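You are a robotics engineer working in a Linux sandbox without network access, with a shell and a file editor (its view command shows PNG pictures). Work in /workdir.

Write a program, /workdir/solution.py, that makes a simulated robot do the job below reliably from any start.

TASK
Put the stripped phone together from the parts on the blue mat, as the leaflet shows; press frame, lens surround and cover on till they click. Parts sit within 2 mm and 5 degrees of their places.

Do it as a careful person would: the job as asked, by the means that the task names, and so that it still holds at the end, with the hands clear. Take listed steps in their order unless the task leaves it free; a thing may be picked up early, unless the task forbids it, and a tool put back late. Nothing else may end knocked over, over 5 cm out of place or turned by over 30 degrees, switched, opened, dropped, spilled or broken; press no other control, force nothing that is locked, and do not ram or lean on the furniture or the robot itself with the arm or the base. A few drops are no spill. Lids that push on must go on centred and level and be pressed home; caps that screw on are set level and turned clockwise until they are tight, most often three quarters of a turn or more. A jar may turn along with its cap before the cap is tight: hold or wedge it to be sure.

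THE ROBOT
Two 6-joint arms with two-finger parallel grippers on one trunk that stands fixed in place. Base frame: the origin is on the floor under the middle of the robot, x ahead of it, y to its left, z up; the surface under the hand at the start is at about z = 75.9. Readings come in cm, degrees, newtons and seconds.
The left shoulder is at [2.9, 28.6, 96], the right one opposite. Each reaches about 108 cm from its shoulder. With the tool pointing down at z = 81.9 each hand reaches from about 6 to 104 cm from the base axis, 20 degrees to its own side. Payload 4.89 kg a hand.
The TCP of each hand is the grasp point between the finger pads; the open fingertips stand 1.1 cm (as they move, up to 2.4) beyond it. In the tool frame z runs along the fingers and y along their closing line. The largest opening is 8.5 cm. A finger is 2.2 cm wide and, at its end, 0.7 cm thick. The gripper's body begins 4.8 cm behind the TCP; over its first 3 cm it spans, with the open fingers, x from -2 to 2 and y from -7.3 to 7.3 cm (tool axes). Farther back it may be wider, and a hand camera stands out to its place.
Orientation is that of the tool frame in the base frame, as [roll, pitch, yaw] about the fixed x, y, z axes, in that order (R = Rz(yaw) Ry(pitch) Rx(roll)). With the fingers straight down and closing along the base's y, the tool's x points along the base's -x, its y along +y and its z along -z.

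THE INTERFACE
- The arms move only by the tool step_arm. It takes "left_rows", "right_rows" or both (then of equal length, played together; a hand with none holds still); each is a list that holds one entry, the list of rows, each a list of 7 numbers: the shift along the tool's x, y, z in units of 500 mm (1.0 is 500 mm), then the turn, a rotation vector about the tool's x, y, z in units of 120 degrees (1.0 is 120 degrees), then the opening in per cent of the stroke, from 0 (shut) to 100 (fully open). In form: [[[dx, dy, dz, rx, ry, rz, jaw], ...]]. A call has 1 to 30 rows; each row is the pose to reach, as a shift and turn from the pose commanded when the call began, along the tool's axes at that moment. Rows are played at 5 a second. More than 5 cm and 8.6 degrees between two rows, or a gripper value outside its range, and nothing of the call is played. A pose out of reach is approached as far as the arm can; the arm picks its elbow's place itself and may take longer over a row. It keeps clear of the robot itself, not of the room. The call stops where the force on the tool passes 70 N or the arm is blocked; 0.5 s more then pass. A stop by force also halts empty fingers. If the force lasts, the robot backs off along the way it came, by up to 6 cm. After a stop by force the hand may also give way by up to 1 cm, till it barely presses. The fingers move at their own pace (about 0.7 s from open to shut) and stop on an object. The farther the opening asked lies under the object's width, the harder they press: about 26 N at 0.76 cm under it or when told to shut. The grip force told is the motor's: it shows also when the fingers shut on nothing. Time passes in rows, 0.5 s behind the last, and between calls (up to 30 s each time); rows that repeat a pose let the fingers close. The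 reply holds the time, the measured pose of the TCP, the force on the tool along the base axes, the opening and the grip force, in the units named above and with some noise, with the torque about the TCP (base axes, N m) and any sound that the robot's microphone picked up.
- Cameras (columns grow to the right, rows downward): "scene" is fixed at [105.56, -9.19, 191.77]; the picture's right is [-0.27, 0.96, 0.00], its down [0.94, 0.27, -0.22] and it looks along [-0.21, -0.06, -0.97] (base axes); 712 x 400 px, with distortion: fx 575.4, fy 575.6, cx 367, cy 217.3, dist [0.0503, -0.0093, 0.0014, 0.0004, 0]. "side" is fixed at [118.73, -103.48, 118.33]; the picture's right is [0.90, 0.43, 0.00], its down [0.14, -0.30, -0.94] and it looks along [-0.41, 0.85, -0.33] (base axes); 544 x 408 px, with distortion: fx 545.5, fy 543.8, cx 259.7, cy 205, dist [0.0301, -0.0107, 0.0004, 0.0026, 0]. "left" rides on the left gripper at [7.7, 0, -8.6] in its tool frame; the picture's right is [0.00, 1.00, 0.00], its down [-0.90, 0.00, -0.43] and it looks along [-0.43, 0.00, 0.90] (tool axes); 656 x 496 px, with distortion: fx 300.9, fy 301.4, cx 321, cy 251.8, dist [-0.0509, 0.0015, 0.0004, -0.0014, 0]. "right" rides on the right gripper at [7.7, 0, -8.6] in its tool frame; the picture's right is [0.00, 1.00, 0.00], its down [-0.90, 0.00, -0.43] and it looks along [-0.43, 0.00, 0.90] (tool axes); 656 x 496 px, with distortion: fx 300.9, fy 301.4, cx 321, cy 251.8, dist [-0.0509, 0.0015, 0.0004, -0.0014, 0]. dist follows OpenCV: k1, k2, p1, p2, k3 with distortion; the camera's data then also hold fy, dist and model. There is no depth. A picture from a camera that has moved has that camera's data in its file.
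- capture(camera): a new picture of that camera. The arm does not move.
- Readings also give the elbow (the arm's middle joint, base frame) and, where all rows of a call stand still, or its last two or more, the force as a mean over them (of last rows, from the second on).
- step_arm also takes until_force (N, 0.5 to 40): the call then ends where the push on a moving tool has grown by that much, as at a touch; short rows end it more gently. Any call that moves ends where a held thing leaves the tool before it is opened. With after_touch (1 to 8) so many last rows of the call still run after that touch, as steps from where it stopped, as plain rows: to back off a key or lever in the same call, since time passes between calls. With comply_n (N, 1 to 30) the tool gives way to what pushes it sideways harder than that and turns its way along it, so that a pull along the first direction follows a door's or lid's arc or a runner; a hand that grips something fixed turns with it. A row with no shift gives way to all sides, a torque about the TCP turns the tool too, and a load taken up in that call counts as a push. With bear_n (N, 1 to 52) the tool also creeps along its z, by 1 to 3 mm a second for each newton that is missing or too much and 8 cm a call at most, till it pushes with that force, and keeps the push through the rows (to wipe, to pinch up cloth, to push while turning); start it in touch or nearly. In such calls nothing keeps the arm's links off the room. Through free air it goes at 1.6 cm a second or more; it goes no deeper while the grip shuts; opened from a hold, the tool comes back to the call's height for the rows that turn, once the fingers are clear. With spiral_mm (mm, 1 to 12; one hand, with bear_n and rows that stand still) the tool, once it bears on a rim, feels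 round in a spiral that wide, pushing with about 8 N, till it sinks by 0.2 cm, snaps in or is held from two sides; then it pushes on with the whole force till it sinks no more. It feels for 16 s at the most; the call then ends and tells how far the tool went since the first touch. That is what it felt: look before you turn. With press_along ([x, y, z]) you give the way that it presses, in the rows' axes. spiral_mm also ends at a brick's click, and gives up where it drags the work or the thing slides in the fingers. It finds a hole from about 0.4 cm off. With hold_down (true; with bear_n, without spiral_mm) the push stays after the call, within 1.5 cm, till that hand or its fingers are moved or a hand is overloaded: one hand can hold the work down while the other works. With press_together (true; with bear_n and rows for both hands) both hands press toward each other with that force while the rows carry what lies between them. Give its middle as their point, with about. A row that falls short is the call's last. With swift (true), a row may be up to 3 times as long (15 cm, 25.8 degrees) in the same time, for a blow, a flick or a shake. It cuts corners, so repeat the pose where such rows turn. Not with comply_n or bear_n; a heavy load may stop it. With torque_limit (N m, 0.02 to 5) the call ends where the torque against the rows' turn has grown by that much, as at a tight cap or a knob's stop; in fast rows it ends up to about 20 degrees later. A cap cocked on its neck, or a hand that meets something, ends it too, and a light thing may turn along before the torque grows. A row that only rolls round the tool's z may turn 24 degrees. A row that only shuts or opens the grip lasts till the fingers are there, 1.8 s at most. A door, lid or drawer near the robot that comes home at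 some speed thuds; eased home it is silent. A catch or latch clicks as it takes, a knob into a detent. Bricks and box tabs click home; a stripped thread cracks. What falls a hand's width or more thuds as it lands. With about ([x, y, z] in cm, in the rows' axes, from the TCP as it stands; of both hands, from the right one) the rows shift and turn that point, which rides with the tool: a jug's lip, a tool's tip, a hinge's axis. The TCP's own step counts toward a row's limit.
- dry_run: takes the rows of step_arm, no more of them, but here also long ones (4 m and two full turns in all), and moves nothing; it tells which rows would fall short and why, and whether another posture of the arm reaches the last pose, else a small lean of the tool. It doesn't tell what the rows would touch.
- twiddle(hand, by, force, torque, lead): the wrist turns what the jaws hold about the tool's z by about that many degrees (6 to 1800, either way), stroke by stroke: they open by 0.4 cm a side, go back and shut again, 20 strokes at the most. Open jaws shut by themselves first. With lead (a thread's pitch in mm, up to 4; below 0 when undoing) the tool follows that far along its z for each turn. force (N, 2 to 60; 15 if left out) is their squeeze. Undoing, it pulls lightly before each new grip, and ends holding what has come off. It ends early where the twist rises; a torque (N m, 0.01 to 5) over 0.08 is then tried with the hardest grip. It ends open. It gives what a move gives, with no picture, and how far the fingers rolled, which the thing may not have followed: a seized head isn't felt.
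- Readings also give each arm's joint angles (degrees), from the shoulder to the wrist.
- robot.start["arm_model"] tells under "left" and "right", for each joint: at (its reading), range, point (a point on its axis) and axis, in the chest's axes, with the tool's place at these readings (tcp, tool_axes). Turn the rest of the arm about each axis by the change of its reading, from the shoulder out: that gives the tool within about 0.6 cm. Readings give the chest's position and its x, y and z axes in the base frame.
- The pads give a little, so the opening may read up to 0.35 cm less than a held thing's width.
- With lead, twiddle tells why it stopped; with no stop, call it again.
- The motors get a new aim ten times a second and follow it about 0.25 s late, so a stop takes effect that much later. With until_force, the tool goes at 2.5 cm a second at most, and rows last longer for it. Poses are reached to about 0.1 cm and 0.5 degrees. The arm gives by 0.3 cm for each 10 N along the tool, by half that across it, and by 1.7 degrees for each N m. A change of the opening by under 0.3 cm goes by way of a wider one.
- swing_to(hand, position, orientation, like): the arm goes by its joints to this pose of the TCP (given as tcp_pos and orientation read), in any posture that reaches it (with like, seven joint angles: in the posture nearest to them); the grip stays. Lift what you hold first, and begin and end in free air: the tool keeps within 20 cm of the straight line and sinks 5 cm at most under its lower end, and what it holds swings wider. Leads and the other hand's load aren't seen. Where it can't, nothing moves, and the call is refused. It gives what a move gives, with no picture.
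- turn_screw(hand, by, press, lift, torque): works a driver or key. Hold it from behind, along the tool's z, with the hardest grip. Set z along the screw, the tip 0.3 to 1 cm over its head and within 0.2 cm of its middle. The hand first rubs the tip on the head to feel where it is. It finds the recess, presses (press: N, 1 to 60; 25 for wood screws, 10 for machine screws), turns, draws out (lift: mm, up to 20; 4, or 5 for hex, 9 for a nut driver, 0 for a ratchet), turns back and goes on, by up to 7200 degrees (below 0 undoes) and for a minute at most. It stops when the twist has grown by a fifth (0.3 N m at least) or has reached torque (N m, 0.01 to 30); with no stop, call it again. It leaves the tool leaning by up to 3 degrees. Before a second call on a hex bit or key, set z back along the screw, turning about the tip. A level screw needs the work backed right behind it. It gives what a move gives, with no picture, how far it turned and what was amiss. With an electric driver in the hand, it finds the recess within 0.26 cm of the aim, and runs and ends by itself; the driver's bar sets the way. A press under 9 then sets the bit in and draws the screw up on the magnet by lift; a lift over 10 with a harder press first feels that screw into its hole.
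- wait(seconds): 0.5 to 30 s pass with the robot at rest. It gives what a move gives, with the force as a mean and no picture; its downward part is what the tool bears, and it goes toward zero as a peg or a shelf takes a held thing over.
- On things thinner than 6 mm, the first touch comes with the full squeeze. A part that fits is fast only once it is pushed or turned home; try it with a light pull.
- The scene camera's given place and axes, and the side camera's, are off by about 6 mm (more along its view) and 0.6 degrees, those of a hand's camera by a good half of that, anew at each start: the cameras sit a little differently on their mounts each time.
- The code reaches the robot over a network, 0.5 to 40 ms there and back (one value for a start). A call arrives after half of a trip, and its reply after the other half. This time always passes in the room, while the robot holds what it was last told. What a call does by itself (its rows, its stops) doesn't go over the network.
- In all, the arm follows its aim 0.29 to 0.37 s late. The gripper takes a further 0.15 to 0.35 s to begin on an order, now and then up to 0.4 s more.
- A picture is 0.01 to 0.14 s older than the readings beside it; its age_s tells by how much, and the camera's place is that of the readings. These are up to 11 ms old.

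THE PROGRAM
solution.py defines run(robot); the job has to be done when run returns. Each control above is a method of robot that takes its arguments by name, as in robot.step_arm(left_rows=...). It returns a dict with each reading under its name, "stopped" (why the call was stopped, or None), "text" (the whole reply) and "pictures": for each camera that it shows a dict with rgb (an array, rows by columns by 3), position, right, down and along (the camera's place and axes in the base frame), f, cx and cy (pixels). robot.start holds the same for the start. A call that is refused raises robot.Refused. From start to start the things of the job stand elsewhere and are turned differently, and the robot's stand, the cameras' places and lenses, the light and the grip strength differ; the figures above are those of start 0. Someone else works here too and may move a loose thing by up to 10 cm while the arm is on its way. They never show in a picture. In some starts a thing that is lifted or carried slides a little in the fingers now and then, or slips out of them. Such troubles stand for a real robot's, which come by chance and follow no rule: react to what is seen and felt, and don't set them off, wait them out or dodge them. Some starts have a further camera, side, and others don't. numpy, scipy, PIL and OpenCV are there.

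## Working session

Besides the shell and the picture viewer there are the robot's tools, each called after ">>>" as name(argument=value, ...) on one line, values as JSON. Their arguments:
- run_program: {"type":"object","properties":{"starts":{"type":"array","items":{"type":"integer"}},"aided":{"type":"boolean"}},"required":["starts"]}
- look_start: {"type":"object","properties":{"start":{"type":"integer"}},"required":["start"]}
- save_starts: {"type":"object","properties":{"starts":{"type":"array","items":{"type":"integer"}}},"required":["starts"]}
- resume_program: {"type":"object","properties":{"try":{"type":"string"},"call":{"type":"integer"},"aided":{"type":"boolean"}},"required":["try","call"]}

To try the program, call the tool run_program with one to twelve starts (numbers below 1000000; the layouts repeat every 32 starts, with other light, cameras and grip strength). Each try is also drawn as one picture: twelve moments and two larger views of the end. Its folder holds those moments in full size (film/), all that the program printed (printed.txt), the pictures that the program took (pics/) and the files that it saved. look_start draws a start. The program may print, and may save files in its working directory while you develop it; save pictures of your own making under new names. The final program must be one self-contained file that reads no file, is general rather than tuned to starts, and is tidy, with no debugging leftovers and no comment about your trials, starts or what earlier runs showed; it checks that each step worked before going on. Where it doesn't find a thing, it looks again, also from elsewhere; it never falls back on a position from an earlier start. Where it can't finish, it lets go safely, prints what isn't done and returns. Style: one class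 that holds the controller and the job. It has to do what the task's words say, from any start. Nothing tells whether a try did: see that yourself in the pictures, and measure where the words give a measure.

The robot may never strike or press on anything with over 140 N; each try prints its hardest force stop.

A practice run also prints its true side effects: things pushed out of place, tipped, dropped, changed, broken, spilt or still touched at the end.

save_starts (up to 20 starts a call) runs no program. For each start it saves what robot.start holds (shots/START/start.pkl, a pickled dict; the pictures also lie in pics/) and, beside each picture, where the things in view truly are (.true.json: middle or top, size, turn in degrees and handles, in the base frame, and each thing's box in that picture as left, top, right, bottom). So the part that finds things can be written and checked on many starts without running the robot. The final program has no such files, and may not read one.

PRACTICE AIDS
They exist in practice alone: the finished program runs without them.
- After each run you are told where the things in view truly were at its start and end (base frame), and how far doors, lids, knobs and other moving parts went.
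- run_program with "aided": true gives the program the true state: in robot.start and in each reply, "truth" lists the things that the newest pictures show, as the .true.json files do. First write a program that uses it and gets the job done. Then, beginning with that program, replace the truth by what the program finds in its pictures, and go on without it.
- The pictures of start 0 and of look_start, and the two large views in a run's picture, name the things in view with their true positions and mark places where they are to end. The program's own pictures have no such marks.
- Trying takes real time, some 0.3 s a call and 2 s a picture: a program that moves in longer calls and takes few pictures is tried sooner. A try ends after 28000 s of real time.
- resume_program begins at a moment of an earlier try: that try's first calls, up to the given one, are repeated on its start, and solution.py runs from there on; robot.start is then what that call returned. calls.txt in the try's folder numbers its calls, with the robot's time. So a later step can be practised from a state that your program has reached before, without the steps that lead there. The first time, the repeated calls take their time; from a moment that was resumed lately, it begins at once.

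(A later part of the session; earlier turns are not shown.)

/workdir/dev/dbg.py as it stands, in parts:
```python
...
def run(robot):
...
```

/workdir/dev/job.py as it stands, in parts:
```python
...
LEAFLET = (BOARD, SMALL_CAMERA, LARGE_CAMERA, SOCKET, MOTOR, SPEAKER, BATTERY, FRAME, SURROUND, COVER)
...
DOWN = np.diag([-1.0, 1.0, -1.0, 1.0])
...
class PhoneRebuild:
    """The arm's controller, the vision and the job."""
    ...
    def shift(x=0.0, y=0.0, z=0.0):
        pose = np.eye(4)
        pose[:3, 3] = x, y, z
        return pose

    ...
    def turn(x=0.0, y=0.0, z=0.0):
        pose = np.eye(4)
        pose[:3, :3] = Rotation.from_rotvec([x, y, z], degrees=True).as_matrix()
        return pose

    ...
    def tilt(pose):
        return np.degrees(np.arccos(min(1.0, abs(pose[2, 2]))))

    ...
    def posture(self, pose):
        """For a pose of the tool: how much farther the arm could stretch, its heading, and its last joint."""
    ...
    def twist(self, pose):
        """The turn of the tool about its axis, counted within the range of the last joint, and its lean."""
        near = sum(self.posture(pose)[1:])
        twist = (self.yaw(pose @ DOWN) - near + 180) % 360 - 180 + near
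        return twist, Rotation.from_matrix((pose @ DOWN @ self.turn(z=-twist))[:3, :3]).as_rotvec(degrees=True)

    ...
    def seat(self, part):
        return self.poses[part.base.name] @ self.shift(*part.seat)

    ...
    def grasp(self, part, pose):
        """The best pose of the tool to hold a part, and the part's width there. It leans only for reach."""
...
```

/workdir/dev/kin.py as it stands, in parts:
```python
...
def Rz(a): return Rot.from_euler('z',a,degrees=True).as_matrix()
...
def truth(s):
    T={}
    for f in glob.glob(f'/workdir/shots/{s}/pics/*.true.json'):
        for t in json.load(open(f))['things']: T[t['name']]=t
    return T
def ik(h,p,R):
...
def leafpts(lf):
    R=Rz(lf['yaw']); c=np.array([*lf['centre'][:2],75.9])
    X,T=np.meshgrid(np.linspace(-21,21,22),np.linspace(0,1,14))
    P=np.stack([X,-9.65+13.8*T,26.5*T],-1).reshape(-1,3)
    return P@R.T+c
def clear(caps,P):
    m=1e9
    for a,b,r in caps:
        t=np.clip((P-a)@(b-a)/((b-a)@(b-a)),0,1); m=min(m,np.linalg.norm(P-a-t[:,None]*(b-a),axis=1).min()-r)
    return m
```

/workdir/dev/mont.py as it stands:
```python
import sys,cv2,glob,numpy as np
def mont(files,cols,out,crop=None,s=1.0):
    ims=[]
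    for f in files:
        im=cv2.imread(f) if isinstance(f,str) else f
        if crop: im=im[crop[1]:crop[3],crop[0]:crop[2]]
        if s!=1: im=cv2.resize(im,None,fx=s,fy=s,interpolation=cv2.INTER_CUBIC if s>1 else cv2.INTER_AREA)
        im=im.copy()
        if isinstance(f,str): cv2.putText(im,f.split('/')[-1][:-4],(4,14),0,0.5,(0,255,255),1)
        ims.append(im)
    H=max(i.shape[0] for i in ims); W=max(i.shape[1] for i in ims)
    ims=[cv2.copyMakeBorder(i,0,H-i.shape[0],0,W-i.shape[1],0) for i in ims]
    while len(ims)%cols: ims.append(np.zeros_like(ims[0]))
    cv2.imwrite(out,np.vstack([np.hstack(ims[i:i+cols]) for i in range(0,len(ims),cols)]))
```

```bash
cd /workdir; grep -HE "RESULT|TEXT" runs/017*/log.txt | cut -c6-170
```

```text
017_start0/log.txt:RESULT h=-0.66 w0=5.9 g=15.8 k=3 t=67.5 ok=True share=0.82 [ 0.006 -0.001  0.002  0.089 -0.114 -0.006]
017_start0/log.txt:RESULT h=-0.21 w0=5.9 g=20.5 k=3 t=103.6 ok=True share=0.85 [ 0.008 -0.     0.004 -0.05  -0.226 -0.006]
017_start0/log.txt:  [59] TEXT stopped in row 8 (left hand): the held thing left the tool; the commanded pose is now the measured one stopped in row 8 (left hand): t
017_start0/log.txt:RESULT h=0.03 w0=5.88 g=20.3 k=3 t=135.9 ok=False share=0.69 [ 0.232  0.316 -0.001  0.006 -0.702  0.042]
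017_start0/log.txt:RESULT h=-0.68 w0=5.88 g=15.6 k=3 t=179.0 ok=True share=0.68 [-0.119  0.105 -0.    -0.224 -1.519  0.142]
017_start0/log.txt:RESULT h=-0.17 w0=5.9 g=20.3 k=3 t=215.2 ok=True share=0.87 [ 0.005 -0.002 -0.    -0.11  -0.117 -0.054]
017_start0/log.txt:RESULT h=0.07 w0=5.88 g=20.5 k=3 t=253.7 ok=True share=0.92 [ 0.005 -0.002  0.002 -0.068 -0.143 -0.046]
017_start0/log.txt:RESULT h=-0.64 w0=5.88 g=15.7 k=3 t=293.4 ok=True share=0.91 [ 0.006 -0.003  0.001 -0.1   -0.088 -0.058]
017_start0/log.txt:RESULT h=-0.18 w0=5.89 g=20.0 k=3 t=329.1 ok=True share=0.90 [ 0.005  0.001  0.002  0.124 -0.082  0.014]
017_start0/log.txt:  [146] TEXT stopped in row 4 (left hand): the held thing left the tool; the commanded pose is now the measured one stopped in row 4 (left hand): 
017_start0/log.txt:RESULT h=0.06 w0=5.88 g=19.7 k=3 t=360.1 ok=False share=0.36 [ 0.359  0.102  0.     0.083  0.153 -0.247]
017_start1/log.txt:RESULT h=-0.67 w0=5.89 g=16.7 k=3 t=73.1 ok=True share=0.84 [ 0.008 -0.002  0.009 -0.039 -0.372 -0.052]
017_start1/log.txt:  [47] TEXT stopped in row 5 (left hand): the held thing left the tool; the commanded pose is now the measured one stopped in row 5 (left hand): t
017_start1/log.txt:RESULT h=-0.16 w0=5.88 g=17.6 k=0 t=85.4 ok=False share=0.48 [ 0.202  0.263 -0.     0.085  1.138  0.17 ]
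017_start1/log.txt:RESULT h=0.05 w0=5.89 g=18.1 k=3 t=126.5 ok=True share=0.90 [-0.006  0.005  0.01   0.004  0.149 -0.069]
017_start1/log.txt:RESULT h=-0.65 w0=5.89 g=17.0 k=3 t=164.5 ok=True share=0.91 [ 0.007  0.002  0.008  0.058 -0.348  0.057]
017_start1/log.txt:RESULT h=-0.19 w0=5.87 g=17.3 k=3 t=202.3 ok=True share=0.91 [-0.134 -0.015  0.005 -1.755  0.14   0.071]
017_start1/log.txt:  [103] TEXT stopped in row 20 (left hand): the held thing left the tool; the commanded pose is now the measured one stopped in row 20 (left hand)
017_start1/log.txt:RESULT h=0.02 w0=5.88 g=16.6 k=1 t=223.6 ok=False share=0.39 [ 0.046  0.126  0.    -0.24  -0.057  0.78 ]
017_start1/log.txt:RESULT h=-0.64 w0=5.86 g=16.4 k=3 t=263.6 ok=True share=0.83 [ 0.006 -0.001  0.009  0.057 -0.255 -0.021]
017_start1/log.txt:RESULT h=-0.19 w0=5.89 g=16.8 k=3 t=299.9 ok=True share=0.84 [ 0.005  0.001  0.013 -0.07  -0.313  0.006]
017_start1/log.txt:RESULT h=0.04 w0=5.91 g=16.6 k=3 t=339.7 ok=True share=0.71 [-0.004  0.001  0.007 -0.033  0.118 -0.005]
017_start12/log.txt:RESULT h=-0.66 w0=5.86 g=23.5 k=3 t=69.7 ok=True share=0.84 [-0.001  0.009  0.002  0.103 -0.116  0.16 ]
017_start12/log.txt:  [49] TEXT stopped in row 6 (left hand): the held thing left the tool; the commanded pose is now the measured one stopped in row 6 (left hand): 
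017_start12/log.txt:RESULT h=-0.17 w0=5.87 g=23.4 k=2 t=97.5 ok=False share=0.68 [-0.003  0.166 -0.    -0.354  1.217  1.528]
017_start12/log.txt:  [63] TEXT stopped in row 10 (left hand): the held thing left the tool; the commanded pose is now the measured one stopped in row 10 (left hand)
017_start12/log.txt:RESULT h=0.04 w0=5.88 g=23.1 k=0 t=114.6 ok=False share=0.52 [ 0.24   0.163  0.     0.154  0.24  -0.351]
017_start12/log.txt:RESULT h=-0.65 w0=5.89 g=23.7 k=3 t=155.2 ok=True share=0.84 [ 0.001 -0.003  0.004  0.217 -0.237 -0.04 ]
017_start12/log.txt:RESULT h=-0.18 w0=5.87 g=22.9 k=3 t=195.3 ok=True share=0.88 [ 0.008  0.002  0.006  0.081 -0.194  0.109]
017_start12/log.txt:  [108] TEXT stopped in row 29 (left hand): the held thing left the tool; the commanded pose is now the measured one stopped in row 29 (left hand
017_start12/log.txt:RESULT h=0.04 w0=5.87 g=22.8 k=3 t=233.7 ok=False share=0.49 [ 0.439  0.185  0.     0.111 -0.181 -0.399]
017_start12/log.txt:RESULT h=-0.65 w0=5.86 g=23.2 k=3 t=275.9 ok=True share=0.38 [-0.266 -0.083 -0.001  0.049 -2.263  0.398]
017_start12/log.txt:  [138] TEXT stopped in row 21 (left hand): the held thing left the tool; the commanded pose is now the measured one stopped in row 21 (left hand
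017_start12/log.txt:RESULT h=-0.16 w0=5.88 g=23.9 k=3 t=311.3 ok=False share=0.63 [ 0.008  0.301 -0.    -0.277  0.563  1.175]
017_start12/log.txt:  [155] TEXT stopped in row 7 (left hand): the held thing left the tool; the commanded pose is now the measured one stopped in row 7 (left hand):
017_start12/log.txt:RESULT h=-0.01 w0=5.92 g=23.1 k=2 t=342.9 ok=False share=0.36 [ 0.084 -0.259 -0.     0.001  0.195  0.256]
017_start13/log.txt:RESULT h=-0.65 w0=5.89 g=24.9 k=3 t=76.5 ok=True share=0.77 [ 0.003 -0.001  0.003  0.087 -0.108  0.024]
017_start13/log.txt:RESULT h=-0.17 w0=5.88 g=25.4 k=3 t=112.6 ok=True share=0.78 [ 0.006 -0.002  0.005  0.072 -0.176  0.008]
017_start13/log.txt:RESULT h=0.07 w0=5.88 g=25.3 k=3 t=148.8 ok=True share=0.80 [ 0.004 -0.002  0.006 -0.157 -0.176 -0.042]
017_start13/log.txt:RESULT h=-0.68 w0=5.89 g=24.4 k=3 t=185.4 ok=True share=0.78 [ 0.003 -0.001  0.005  0.314 -0.148  0.09 ]
017_start13/log.txt:RESULT h=-0.16 w0=5.9 g=25.2 k=3 t=222.3 ok=True share=0.77 [ 0.003 -0.001  0.005  0.016 -0.112  0.027]
017_start13/log.txt:RESULT h=0.05 w0=5.87 g=26.0 k=3 t=259.1 ok=True share=0.91 [ 0.001  0.001  0.007  0.01  -0.073  0.017]
017_start13/log.txt:RESULT h=-0.68 w0=5.87 g=24.3 k=3 t=295.6 ok=True share=0.77 [ 0.003  0.     0.002  0.065 -0.087  0.027]
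017_start13/log.txt:RESULT h=-0.20 w0=5.88 g=25.1 k=3 t=333.6 ok=True share=0.75 [-0.    -0.002  0.005  0.029  0.023  0.013]
017_start13/log.txt:RESULT h=0.04 w0=5.88 g=25.9 k=3 t=369.9 ok=True share=0.77 [-0.002  0.002  0.004 -0.021  0.071 -0.034]
017_start19/log.txt:RESULT h=-0.63 w0=5.87 g=33.5 k=3 t=68.5 ok=True share=0.79 [ 0.011  0.007 -0.    -0.225  0.021  0.125]
017_start19/log.txt:RESULT h=-0.15 w0=5.91 g=33.7 k=3 t=104.8 ok=True share=0.85 [-0.002 -0.001  0.004 -0.145  0.006  0.001]
017_start19/log.txt:RESULT h=0.07 w0=5.87 g=33.4 k=3 t=143.4 ok=True share=0.85 [ 0.003  0.002  0.006 -0.051 -0.153  0.013]
017_start19/log.txt:RESULT h=-0.66 w0=5.87 g=34.0 k=3 t=180.8 ok=True share=0.82 [ 0.001  0.002  0.003 -0.13  -0.069  0.   ]
017_start19/log.txt:RESULT h=-0.19 w0=5.86 g=33.8 k=3 t=220.7 ok=True share=0.79 [-0.008  0.016  0.003 -0.087  0.109  0.288]
017_start19/log.txt:RESULT h=0.00 w0=5.87 g=34.2 k=3 t=259.4 ok=True share=0.88 [-0.109 -0.001  0.003 -0.062 -0.155 -0.003]
017_start19/log.txt:RESULT h=-0.64 w0=5.89 g=34.2 k=3 t=298.2 ok=True share=0.79 [ 0.    -0.     0.002 -0.096  0.013 -0.013]
017_start19/log.txt:RESULT h=-0.15 w0=5.88 g=33.1 k=3 t=334.5 ok=True share=0.81 [ 0.006 -0.009  0.004  0.009 -0.082 -0.127]
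017_start19/log.txt:RESULT h=0.03 w0=5.88 g=33.7 k=3 t=377.4 ok=True share=0.87 [ 0.003  0.001  0.001 -0.087 -0.125 -0.019]
017_start24/log.txt:RESULT h=-0.69 w0=5.88 g=16.0 k=3 t=70.3 ok=True share=0.64 [ 0.042 -0.099 -0.     0.052 -0.429 -0.02 ]
017_start24/log.txt:  [46] TEXT stopped in row 20 (left hand): the held thing left the tool; the commanded pose is now the measured one stopped in row 20 (left hand)
017_start24/log.txt:RESULT h=-0.17 w0=5.88 g=16.0 k=1 t=92.1 ok=False share=0.64 [ 0.141  0.081  0.     0.316 -0.45  -1.168]
017_start24/log.txt:  [59] TEXT stopped in row 7 (left hand): the held thing left the tool; the commanded pose is now the measured one stopped in row 7 (left hand): 
017_start24/log.txt:RESULT h=0.04 w0=5.9 g=16.0 k=0 t=107.2 ok=False share=0.48 [ 0.121  0.347 -0.    -0.028 -0.291 -0.05 ]
017_start24/log.txt:RESULT h=-0.67 w0=5.91 g=15.1 k=3 t=147.6 ok=True share=0.54 [ 0.105  0.11  -0.    -0.161 -0.644  0.263]
017_start24/log.txt:RESULT h=-0.19 w0=5.88 g=15.9 k=3 t=186.7 ok=True share=0.76 [-0.003 -0.     0.005  0.241 -0.02   0.052]
017_start24/log.txt:  [100] TEXT stopped in row 9 (left hand): the held thing left the tool; the commanded pose is now the measured one stopped in row 9 (left hand):
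017_start24/log.txt:RESULT h=0.05 w0=5.87 g=15.8 k=1 t=205.5 ok=False share=0.62 [-0.184  0.252 -0.     0.258 -1.365 -1.409]
017_start24/log.txt:RESULT h=-0.66 w0=5.89 g=16.0 k=3 t=246.3 ok=True share=0.68 [ 0.065  0.103 -0.001 -0.292 -1.608  0.567]
017_start24/log.txt:RESULT h=-0.16 w0=5.9 g=15.7 k=3 t=284.9 ok=True share=0.81 [ 0.004 -0.     0.005 -0.095 -0.086  0.009]
017_start24/log.txt:RESULT h=0.02 w0=5.87 g=16.1 k=3 t=322.9 ok=True share=0.82 [ 0.001 -0.002  0.005  0.081 -0.082 -0.018]
017_start27/log.txt:RESULT h=-0.68 w0=5.89 g=23.5 k=3 t=72.2 ok=True share=0.51 [-0.081 -0.091 -0.001  0.054 -1.54   0.061]
017_start27/log.txt:RESULT h=-0.15 w0=5.88 g=24.9 k=3 t=110.2 ok=True share=0.86 [ 0.008  0.     0.006  0.028 -0.167 -0.012]
017_start27/log.txt:  [62] TEXT stopped in row 11 (left hand): the held thing left the tool; the commanded pose is now the measured one stopped in row 11 (left hand)
017_start27/log.txt:RESULT h=0.06 w0=5.89 g=23.7 k=2 t=135.9 ok=False share=0.38 [ 0.413 -0.436 -0.001 -0.025 -0.585 -0.007]
017_start27/log.txt:RESULT h=-0.54 w0=5.91 g=23.4 k=3 t=175.9 ok=True share=0.63 [-0.04   0.213 -0.    -0.095 -0.081  0.232]
017_start27/log.txt:  [90] TEXT stopped in row 12 (left hand): the held thing left the tool; the commanded pose is now the measured one stopped in row 12 (left hand)
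017_start27/log.txt:RESULT h=-0.05 w0=5.9 g=24.5 k=2 t=202.2 ok=False share=0.33 [ 0.295 -0.129 -0.002 -0.135 -2.086  0.217]
017_start27/log.txt:  [108] TEXT stopped in row 10 (left hand): the held thing left the tool; the commanded pose is now the measured one stopped in row 10 (left hand
017_start27/log.txt:RESULT h=0.03 w0=5.94 g=24.0 k=2 t=235.3 ok=False share=0.50 [ 0.401 -0.148  0.    -0.001 -1.443  0.572]
017_start27/log.txt:RESULT h=-0.06 w0=5.9 g=25.0 k=3 t=275.1 ok=True share=0.89 [ 0.001 -0.001  0.005  0.113 -0.026  0.01 ]
017_start27/log.txt:  [137] TEXT stopped in row 19 (left hand): the held thing left the tool; the commanded pose is now the measured one stopped in row 19 (left hand
017_start27/log.txt:RESULT h=-0.05 w0=5.93 g=23.6 k=3 t=308.8 ok=False share=0.25 [ 0.165  0.202  0.     0.012 -0.009 -0.253]
017_start5/log.txt:RESULT h=-0.66 w0=5.87 g=23.4 k=3 t=69.9 ok=True share=0.83 [ 0.005 -0.001  0.006  0.024 -0.124 -0.007]
017_start5/log.txt:RESULT h=-0.25 w0=5.86 g=23.6 k=3 t=107.0 ok=True share=0.63 [-0.036 -0.019 -0.008 -0.069 -0.476 -0.093]
017_start5/log.txt:RESULT h=0.04 w0=5.86 g=23.3 k=3 t=146.5 ok=True share=0.81 [ 0.018 -0.004  0.004  0.283 -0.042 -0.094]
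017_start5/log.txt:RESULT h=-0.70 w0=5.87 g=23.3 k=3 t=185.1 ok=True share=0.87 [-0.002  0.     0.004 -0.094 -0.109  0.01 ]
017_start5/log.txt:RESULT h=-0.21 w0=5.9 g=23.8 k=3 t=222.0 ok=True share=0.86 [ 0.002  0.     0.005  0.163 -0.174  0.049]
017_start5/log.txt:  [98] TEXT stopped in row 29 (left hand): the held thing left the tool; the commanded pose is now the measured one stopped in row 29 (left hand):
017_start5/log.txt:RESULT h=0.01 w0=5.89 g=23.4 k=0 t=239.1 ok=False share=0.24 [ 0.311 -0.455 -0.     0.005  0.54  -0.212]
017_start5/log.txt:RESULT h=-0.64 w0=5.89 g=22.6 k=3 t=279.5 ok=True share=0.83 [ 0.006 -0.001  0.002  0.052 -0.1   -0.028]
017_start5/log.txt:  [125] TEXT stopped in row 30 (left hand): the held thing left the tool; the commanded pose is now the measured one stopped in row 30 (left hand)
017_start5/log.txt:RESULT h=-0.18 w0=5.87 g=24.3 k=0 t=298.0 ok=False share=0.62 [-0.24   0.046 -0.     0.289 -0.766 -1.341]
017_start5/log.txt:  [141] TEXT stopped in row 15 (left hand): the held thing left the tool; the commanded pose is now the measured one stopped in row 15 (left hand)
017_start5/log.txt:RESULT h=0.07 w0=5.93 g=24.1 k=3 t=334.9 ok=False share=0.57 [-0.237 -0.1   -0.     0.021 -0.438 -0.223]
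```

```bash
cd /workdir
ls runs/009_start5/*.jpg | wc -l; ls runs/009_start5/ | grep -i camera; ls runs/011_start5 | grep jpg | tr '\n' ' '; grep -n "small camera" runs/009_start5/log.txt | cut -c1-200
```

```text
23
f0071_small_camera.jpg
f0073_small_camera.jpg
f0079_small_camera.jpg
f0093_small_camera.jpg
f0104_large_camera.jpg
f0106_large_camera.jpg
f0116_large_camera.jpg
f0118_large_camera.jpg
f0130_large_camera.jpg
f0132_large_camera.jpg
f0142_large_camera.jpg
f0144_large_camera.jpg
f0155_large_camera.jpg
f0157_large_camera.jpg
f0170_large_camera.jpg
f0172_large_camera.jpg
f0102_logic_board.jpg f0104_large_camera.jpg f0106_large_camera.jpg f0114_large_camera.jpg f0128_large_camera.jpg f0133_large_camera.jpg f0135_chassis.jpg f0137_socket_board.jpg f0139_socket_board.jpg f0146_socket_board.jpg f0166_socket_board.jpg f0171_socket_board.jpg f0173_chassis.jpg f0175_vibration_motor.jpg f0177_vibration_motor.jpg f0183_vibration_motor.jpg f0191_vibration_motor.jpg f0196_vibration_motor.jpg f0198_chassis.jpg f0200_loudspeaker.jpg f0202_loudspeaker.jpg f0215_loudspeaker.jpg f0229_loudspeaker.jpg f0234_loudspeaker.jpg f0236_chassis.jpg f0238_battery.jpg f0240_battery.jpg f0247_battery.jpg f0262_battery.jpg f0268_battery.jpg f0270_chassis.jpg f0272_inner_frame.jpg f0274_inner_frame.jpg f0284_inner_frame.jpg f0294_inner_frame.jpg f0302_inner_frame.jpg f0304_inner_frame.jpg f0306_lens_surround.jpg f0308_lens_surround.jpg f0314_lens_surround.jpg f0323_lens_surround.jpg f0328_lens_surround.jpg f0330_inner_frame.jpg f0332_cover.jpg f0334_cover.jpg f0348_cover.jpg f0368_cover.jpg f0379_cover.jpg 1:[66] === INSTALL small camera t 137.7
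4:[71]  search small camera 0.59@[  8.5 -25.7  85.8] 0.19@[  7.8 -25.7  85.8] 0.19@[ 12.  -24.6   0. ]
5:[71]  fit small camera v71 n=1 share=1.00 [  8.475 -25.761  -0.82   -0.      0.      0.147] moved [ 0.017 -0.055  0.    -0.    -0.     4.34 ]
6:[73]  fit small camera v73 n=2 share=0.88 [  8.614 -25.824  -1.033  -0.      0.     -0.117] moved [ 0.138 -0.063 -0.213  0.    -0.    -0.264]
7:[73] inspect small camera -> [81.41  -1.92  77.109  0.    -0.    -0.129]
10:[77] pick small camera -> [  0.039   0.      2.618  -0.    180.     -0.   ]
11:[79]   fit small camera v79 n=1 share=0.37 [ 4.843  2.047  1.477  0.005 -0.208 -0.154] moved [-0.037  0.002 -0.     0.    -0.002 -0.01 ]
12:[79]  check_hold small camera -> None
16:[90] put_in small camera -> None
17:[93]  fit small camera v93 n=1 share=0.48 [ 5.261  1.983 -0.     0.    -0.    -0.281] moved [ 0.307  0.012  0.     0.    -0.    -0.178]
18:[93] measure small camera -> True
20:[99] press small camera -> 0.032688794576338887
```

```bash
cd /workdir; cat > /tmp/crop.py <<'EOF'
import sys,pickle,cv2,numpy as np
sys.path.insert(0,'/workdir/dev')
from mont import mont
def load(run,k):
    return pickle.load(open(f'/workdir/runs/{run}/v{k:04d}.pkl','rb'))['view'][0][:,:,::-1]
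def crop(run,k,cx,cy,r,z,gain=1):
    im=load(run,k)[cy-r:cy+r,cx-r:cx+r].astype(np.float32)
    im=np.clip(255*(im/255)**gain,0,255).astype(np.uint8)
    im=cv2.resize(im,None,fx=z,fy=z,interpolation=cv2.INTER_CUBIC); cv2.putText(im,f'{run[:3]} {k}',(4,14),0,0.5,(0,255,255),1); return im
if __name__=='__main__':
    mont([load('009_start5',73),load('009_start5',79),load('009_start5',93),load('011_start5',234)],2,'/tmp/m.png')
EOF
python3 /tmp/crop.py
```

```text
(no output)
```

View /tmp/m.png

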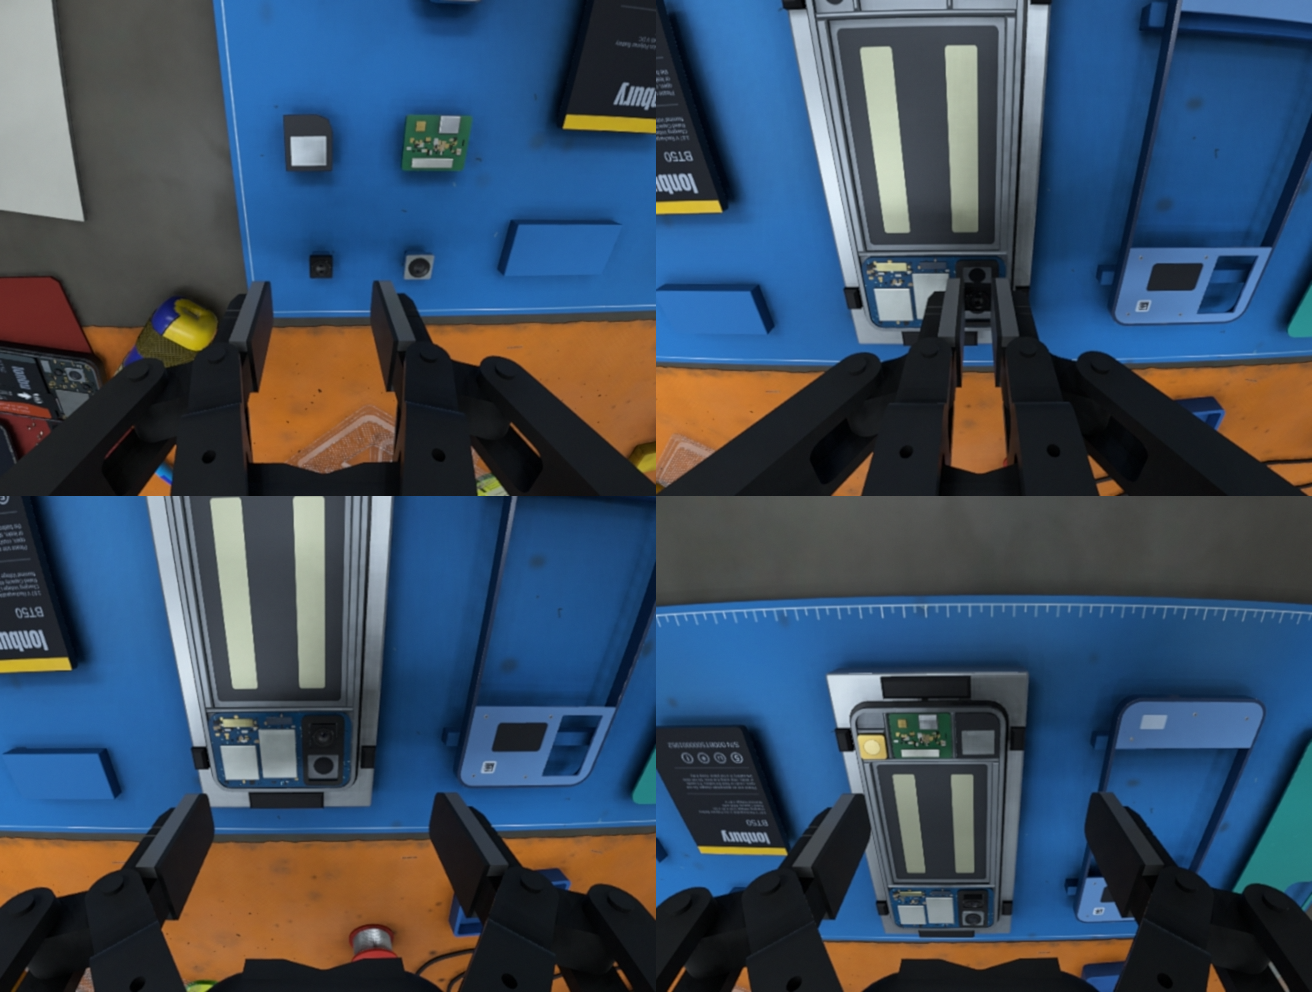

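```bash
cd /workdir; cat > /tmp/c2.py <<'EOF'
exec(open('/tmp/crop.py').read().split("if __name__")[0])
mont([crop('009_start5',73,321,266,25,8,0.5),crop('009_start5',79,321,290,25,8,0.5),crop('009_start5',93,323,245,25,8,0.5),crop('009_start5',73,419,266,25,8,0.6),crop('011_start5',102,323,255,40,5,0.5),crop('011_start5',133,323,245,40,5,0.5)],3,'/tmp/m.png')
EOF
python3 /tmp/c2.py
```

```text
(no output)
```

View /tmp/m.png

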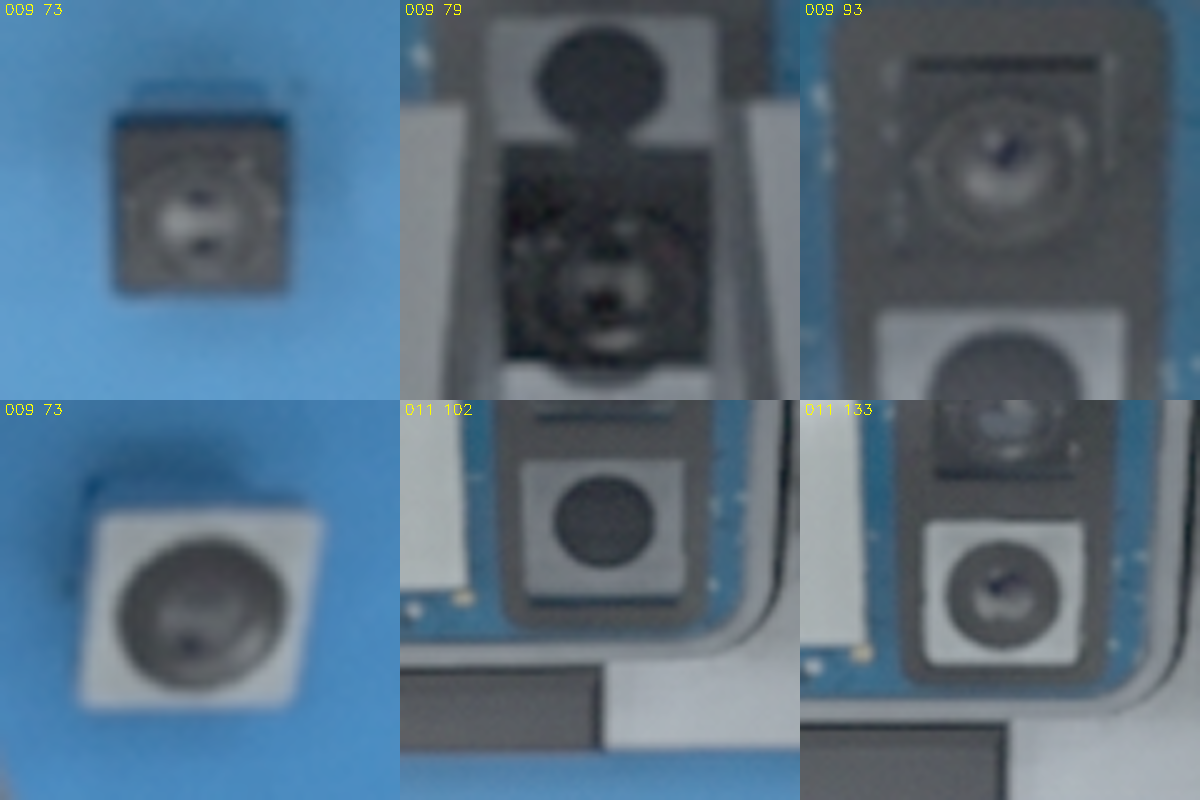

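```bash
cd /workdir; cat > /tmp/lean.py <<'EOF'
import sys,pickle,numpy as np,types
sys.path.insert(0,'/workdir/dev')
from job import *
from kin import truth
NAMES=dict(zip([p.name for p in LEAFLET],['logic board','small camera','large camera','socket board','vibration motor','phone loudspeaker','phone battery','inner frame','lens surround','teal phone cover']))
seen={}
for s in range(32):
    T=truth(s); c=tuple(T['phone chassis']['centre'][:2])
    if c in seen: seen[c].append(s); continue
    seen[c]=[s]
    st=pickle.load(open(f'/workdir/shots/{s}/start.pkl','rb'))
    J=PhoneRebuild(types.SimpleNamespace(start=st))
    J.mat=J.poses['chassis']=J.shift(*c,78.14)
    for p in LEAFLET: J.poses[p.name]=J.shift(*T[NAMES[p.name]]['centre'][:2],77.32)
    out=[]
    for p in LEAFLET:
        tool,w=J.grasp(p,J.poses[p.name])
        out.append('None' if tool is None else f'{J.tilt(tool):2.0f}/{J.twist(tool)[0]:4.0f}')
        J.poses[p.name]=J.seat(p); J.done.append(p.name)
    print(c,s,' '.join(out), 'slack at large cam seat %.1f'%J.posture(J.poses['large camera']@J.shift(z=2.7)@DOWN)[0])
print(seen)
EOF
python3 /tmp/lean.py
```

```text
(77.8, 9.0) 0 10/-180 25/-180 15/-180 10/-180  0/   0 10/-180  0/   0  0/   0  0/   0  0/   0 slack at large cam seat 7.9
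(77.8, 19.0) 1  0/   0 10/-180  0/   0  0/   0  0/   0  0/   0  0/   0  0/  -0  0/   0  0/   0 slack at large cam seat 11.0
(77.8, 4.0) 2 10/-180 45/-180 25/-180 10/-180 10/-180 25/-180  0/   0  0/   0  0/   0  0/   0 slack at large cam seat 5.9
(72.8, 9.0) 3  0/   0 15/-180 10/-180  0/   0  0/   0  0/   0  0/   0  0/   0  0/   0  0/   0 slack at large cam seat 12.5
(72.8, 24.0) 5  0/   0  0/   0  0/   0  0/   0  0/   0  0/   0  0/   0  0/   0  0/   0  0/   0 slack at large cam seat 17.1
(72.8, 14.0) 7  0/   0 10/-180  0/   0  0/   0  0/   0  0/   0  0/   0  0/   0  0/   0  0/   0 slack at large cam seat 14.3
(82.8, 19.0) 9 10/-180 20/-180 15/-180  0/   0  0/   0 10/-180  0/   0  0/   0  0/   0  0/   0 slack at large cam seat 6.2
(82.8, 9.0) 10 15/-180 50/-180 30/-180 15/-180 10/-180 25/-180  0/   0  0/   0  0/   0  0/   0 slack at large cam seat 3.2
(77.8, 24.0) 12  0/   0  0/   0  0/   0  0/   0  0/   0  0/  -0  0/   0  0/   0  0/   0  0/   0 slack at large cam seat 12.2
(82.8, 14.0) 14 10/-180 30/-180 20/-180 10/-180  0/   0 15/-180  0/   0  0/   0  0/   0  0/  -0 slack at large cam seat 4.8
(82.8, 24.0) 17  0/   0 15/-180 10/-180  0/   0  0/   0  0/  -0  0/   0  0/   0  0/   0  0/   0 slack at large cam seat 7.3
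(72.8, 19.0) 19  0/   0  0/   0  0/   0  0/   0  0/   0  0/   0  0/   0  0/  -0  0/   0  0/   0 slack at large cam seat 15.9Traceback (most recent call last):
  File "/tmp/lean.py", line 8, in <module>
    T=truth(s); c=tuple(T['phone chassis']['centre'][:2])
                        ~^^^^^^^^^^^^^^^^^
KeyError: 'phone chassis'
```

```bash
cd /workdir; sed -i "s/c=tuple(T\['phone chassis'\]\['centre'\]\[:2\])/c=tuple(T['blue repair mat']['centre'][:2]) if 'blue repair mat' in T else None/; s/J.poses\[p.name\]=J.shift(\*T\[NAMES\[p.name\]\]\['centre'\]\[:2\],77.32)/J.poses[p.name]=J.shift(*(np.array(truth(5)[NAMES[p.name]]['centre'][:2])-(72.8,24)+c),77.32)/" /tmp/lean.py; sed -i "s/    if c in seen/    if c is None: print('none',s); continue\n    if c in seen/" /tmp/lean.py; python3 /tmp/lean.py | tail -6
```

```text
(82.8, 24.0) 17  0/   0 15/-180 10/-180  0/   0  0/   0  0/  -0  0/   0  0/   0  0/   0  0/   0 slack at large cam seat 7.3
(72.8, 19.0) 19  0/   0  0/   0  0/   0  0/   0  0/   0  0/   0  0/   0  0/  -0  0/   0  0/   0 slack at large cam seat 15.9
none 20
(82.8, 4.0) 25 25/-180 None 45/-180 25/-180 20/-180 40/-180  0/   0  0/   0 10/-180  0/   0 slack at large cam seat 1.3
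(72.8, 4.0) 31  0/   0 25/-180 15/-180  0/   0  0/   0 10/-180  0/   0  0/   0  0/   0  0/   0 slack at large cam seat 10.4
{(77.8, 9.0): [0, 8, 11, 15, 29], (77.8, 19.0): [1, 6, 21, 23, 26], (77.8, 4.0): [2], (72.8, 9.0): [3, 4], (72.8, 24.0): [5, 27], (72.8, 14.0): [7], (82.8, 19.0): [9], (82.8, 9.0): [10, 22], (77.8, 24.0): [12, 13, 24], (82.8, 14.0): [14, 16, 28, 30], (82.8, 24.0): [17, 18], (72.8, 19.0): [19], (82.8, 4.0): [25], (72.8, 4.0): [31]}
```

```bash
cd /workdir; cat > /tmp/lean2.py <<'EOF'
import sys,pickle,numpy as np,types
sys.path.insert(0,'/workdir/dev')
from job import *
import kin
for s,c in ((25,(82.8,4)),(10,(82.8,9)),(2,(77.8,4))):
    st=pickle.load(open(f'/workdir/shots/{s}/start.pkl','rb'))
    J=PhoneRebuild(types.SimpleNamespace(start=st)); J.mat=J.shift(*c,78.14)
    p=np.array([c[0]+8.5,c[1]-25.8,77.2])
    print('start',s, 'leaflet',kin.truth(s)['phone rebuild leaflet'])
    for az in (0,-10,-20,-30,-40,-50):
        print(az,[round(J.posture(J.shift(*p)@J.turn(z=az)@J.turn(y=-lean)@J.shift(z=2.4)@DOWN)[0],1) for lean in range(0,75,10)])
    P=kin.leafpts(kin.truth(s)['phone rebuild leaflet'])
    for yaw in (0,180):
        sl,caps=kin.ik('right',p+(0,0,2.4),kin.Rz(yaw)@kin.DOWN); print('right',yaw,sl,kin.clear(caps,P))
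EOF
python3 /tmp/lean2.py
```

```text
start 25 leaflet {'name': 'phone rebuild leaflet', 'centre': [75.8, -52.2, 89.2], 'size': [42.0, 19.3, 26.5], 'yaw': -100.0, 'tilt': 0, 'foot_top_z': [75.9, 102.4], 'box': [-39, 246, 107, 475]}
0 [np.float64(-14.3), np.float64(-10.6), np.float64(-7.3), np.float64(-4.5), np.float64(-2.6), np.float64(-1.6), np.float64(-1.7), np.float64(-3.0)]
-10 [np.float64(-14.3), np.float64(-10.1), np.float64(-6.4), np.float64(-3.4), np.float64(-1.1), np.float64(0.2), np.float64(0.3), np.float64(-0.7)]
-20 [np.float64(-14.3), np.float64(-9.8), np.float64(-5.8), np.float64(-2.5), np.float64(0.0), np.float64(1.5), np.float64(1.9), np.float64(1.1)]
-30 [np.float64(-14.3), np.float64(-9.7), np.float64(-5.5), np.float64(-2.0), np.float64(0.7), np.float64(2.3), np.float64(2.8), np.float64(2.2)]
-40 [np.float64(-14.3), np.float64(-9.6), np.float64(-5.4), np.float64(-1.9), np.float64(0.9), np.float64(2.6), np.float64(3.1), np.float64(2.4)]
-50 [np.float64(-14.3), np.float64(-9.8), np.float64(-5.6), np.float64(-2.1), np.float64(0.6), np.float64(2.2), np.float64(2.7), np.float64(1.9)]
right 0 4.675123663542209 -2.6355196449009277
right 180 4.675123663542209 -2.6355196449009277
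start 10 leaflet {'name': 'phone rebuild leaflet', 'centre': [75.1, -49.1, 89.2], 'size': [42.0, 19.3, 26.5], 'yaw': -103.0, 'tilt': 0, 'foot_top_z': [75.9, 102.4], 'box': [-39, 251, 56, 372]}
0 [np.float64(-11.4), np.float64(-7.6), np.float64(-4.2), np.float64(-1.3), np.float64(0.7), np.float64(1.7), np.float64(1.6), np.float64(0.4)]
-10 [np.float64(-11.4), np.float64(-7.2), np.float64(-3.4), np.float64(-0.2), np.float64(2.1), np.float64(3.4), np.float64(3.6), np.float64(2.6)]
-20 [np.float64(-11.4), np.float64(-6.9), np.float64(-2.8), np.float64(0.6), np.float64(3.1), np.float64(4.6), np.float64(5.0), np.float64(4.2)]
-30 [np.float64(-11.4), np.float64(-6.7), np.float64(-2.6), np.float64(1.0), np.float64(3.7), np.float64(5.3), np.float64(5.8), np.float64(5.1)]
-40 [np.float64(-11.4), np.float64(-6.7), np.float64(-2.5), np.float64(1.0), np.float64(3.8), np.float64(5.4), np.float64(5.9), np.float64(5.2)]
-50 [np.float64(-11.4), np.float64(-6.9), np.float64(-2.8), np.float64(0.7), np.float64(3.4), np.float64(5.0), np.float64(5.4), np.float64(4.5)]
right 0 3.3812725635745267 -2.6865784381198754
right 180 3.3812725635745267 -2.6865784381198754
start 2 leaflet {'name': 'phone rebuild leaflet', 'centre': [71.2, -54.1, 89.2], 'size': [42.0, 19.3, 26.5], 'yaw': -99.0, 'tilt': 0, 'foot_top_z': [75.9, 102.4], 'box': [-39, 230, 64, 356]}
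0 [np.float64(-10.3), np.float64(-6.7), np.float64(-3.5), np.float64(-0.8), np.float64(1.1), np.float64(2.0), np.float64(1.8), np.float64(0.4)]
-10 [np.float64(-10.3), np.float64(-6.2), np.float64(-2.6), np.float64(0.4), np.float64(2.6), np.float64(3.9), np.float64(3.9), np.float64(2.8)]
-20 [np.float64(-10.3), np.float64(-5.9), np.float64(-1.9), np.float64(1.4), np.float64(3.8), np.float64(5.3), np.float64(5.6), np.float64(4.7)]
-30 [np.float64(-10.3), np.float64(-5.7), np.float64(-1.6), np.float64(1.9), np.float64(4.6), np.float64(6.2), np.float64(6.6), np.float64(5.9)]
-40 [np.float64(-10.3), np.float64(-5.7), np.float64(-1.4), np.float64(2.1), np.float64(4.9), np.float64(6.5), np.float64(7.0), np.float64(6.3)]
-50 [np.float64(-10.3), np.float64(-5.8), np.float64(-1.6), np.float64(1.9), np.float64(4.6), np.float64(6.3), np.float64(6.8), np.float64(5.9)]
right 0 9.566759516973278 -2.4984377852857005
right 180 9.566759516973278 -2.4984377852857005
```

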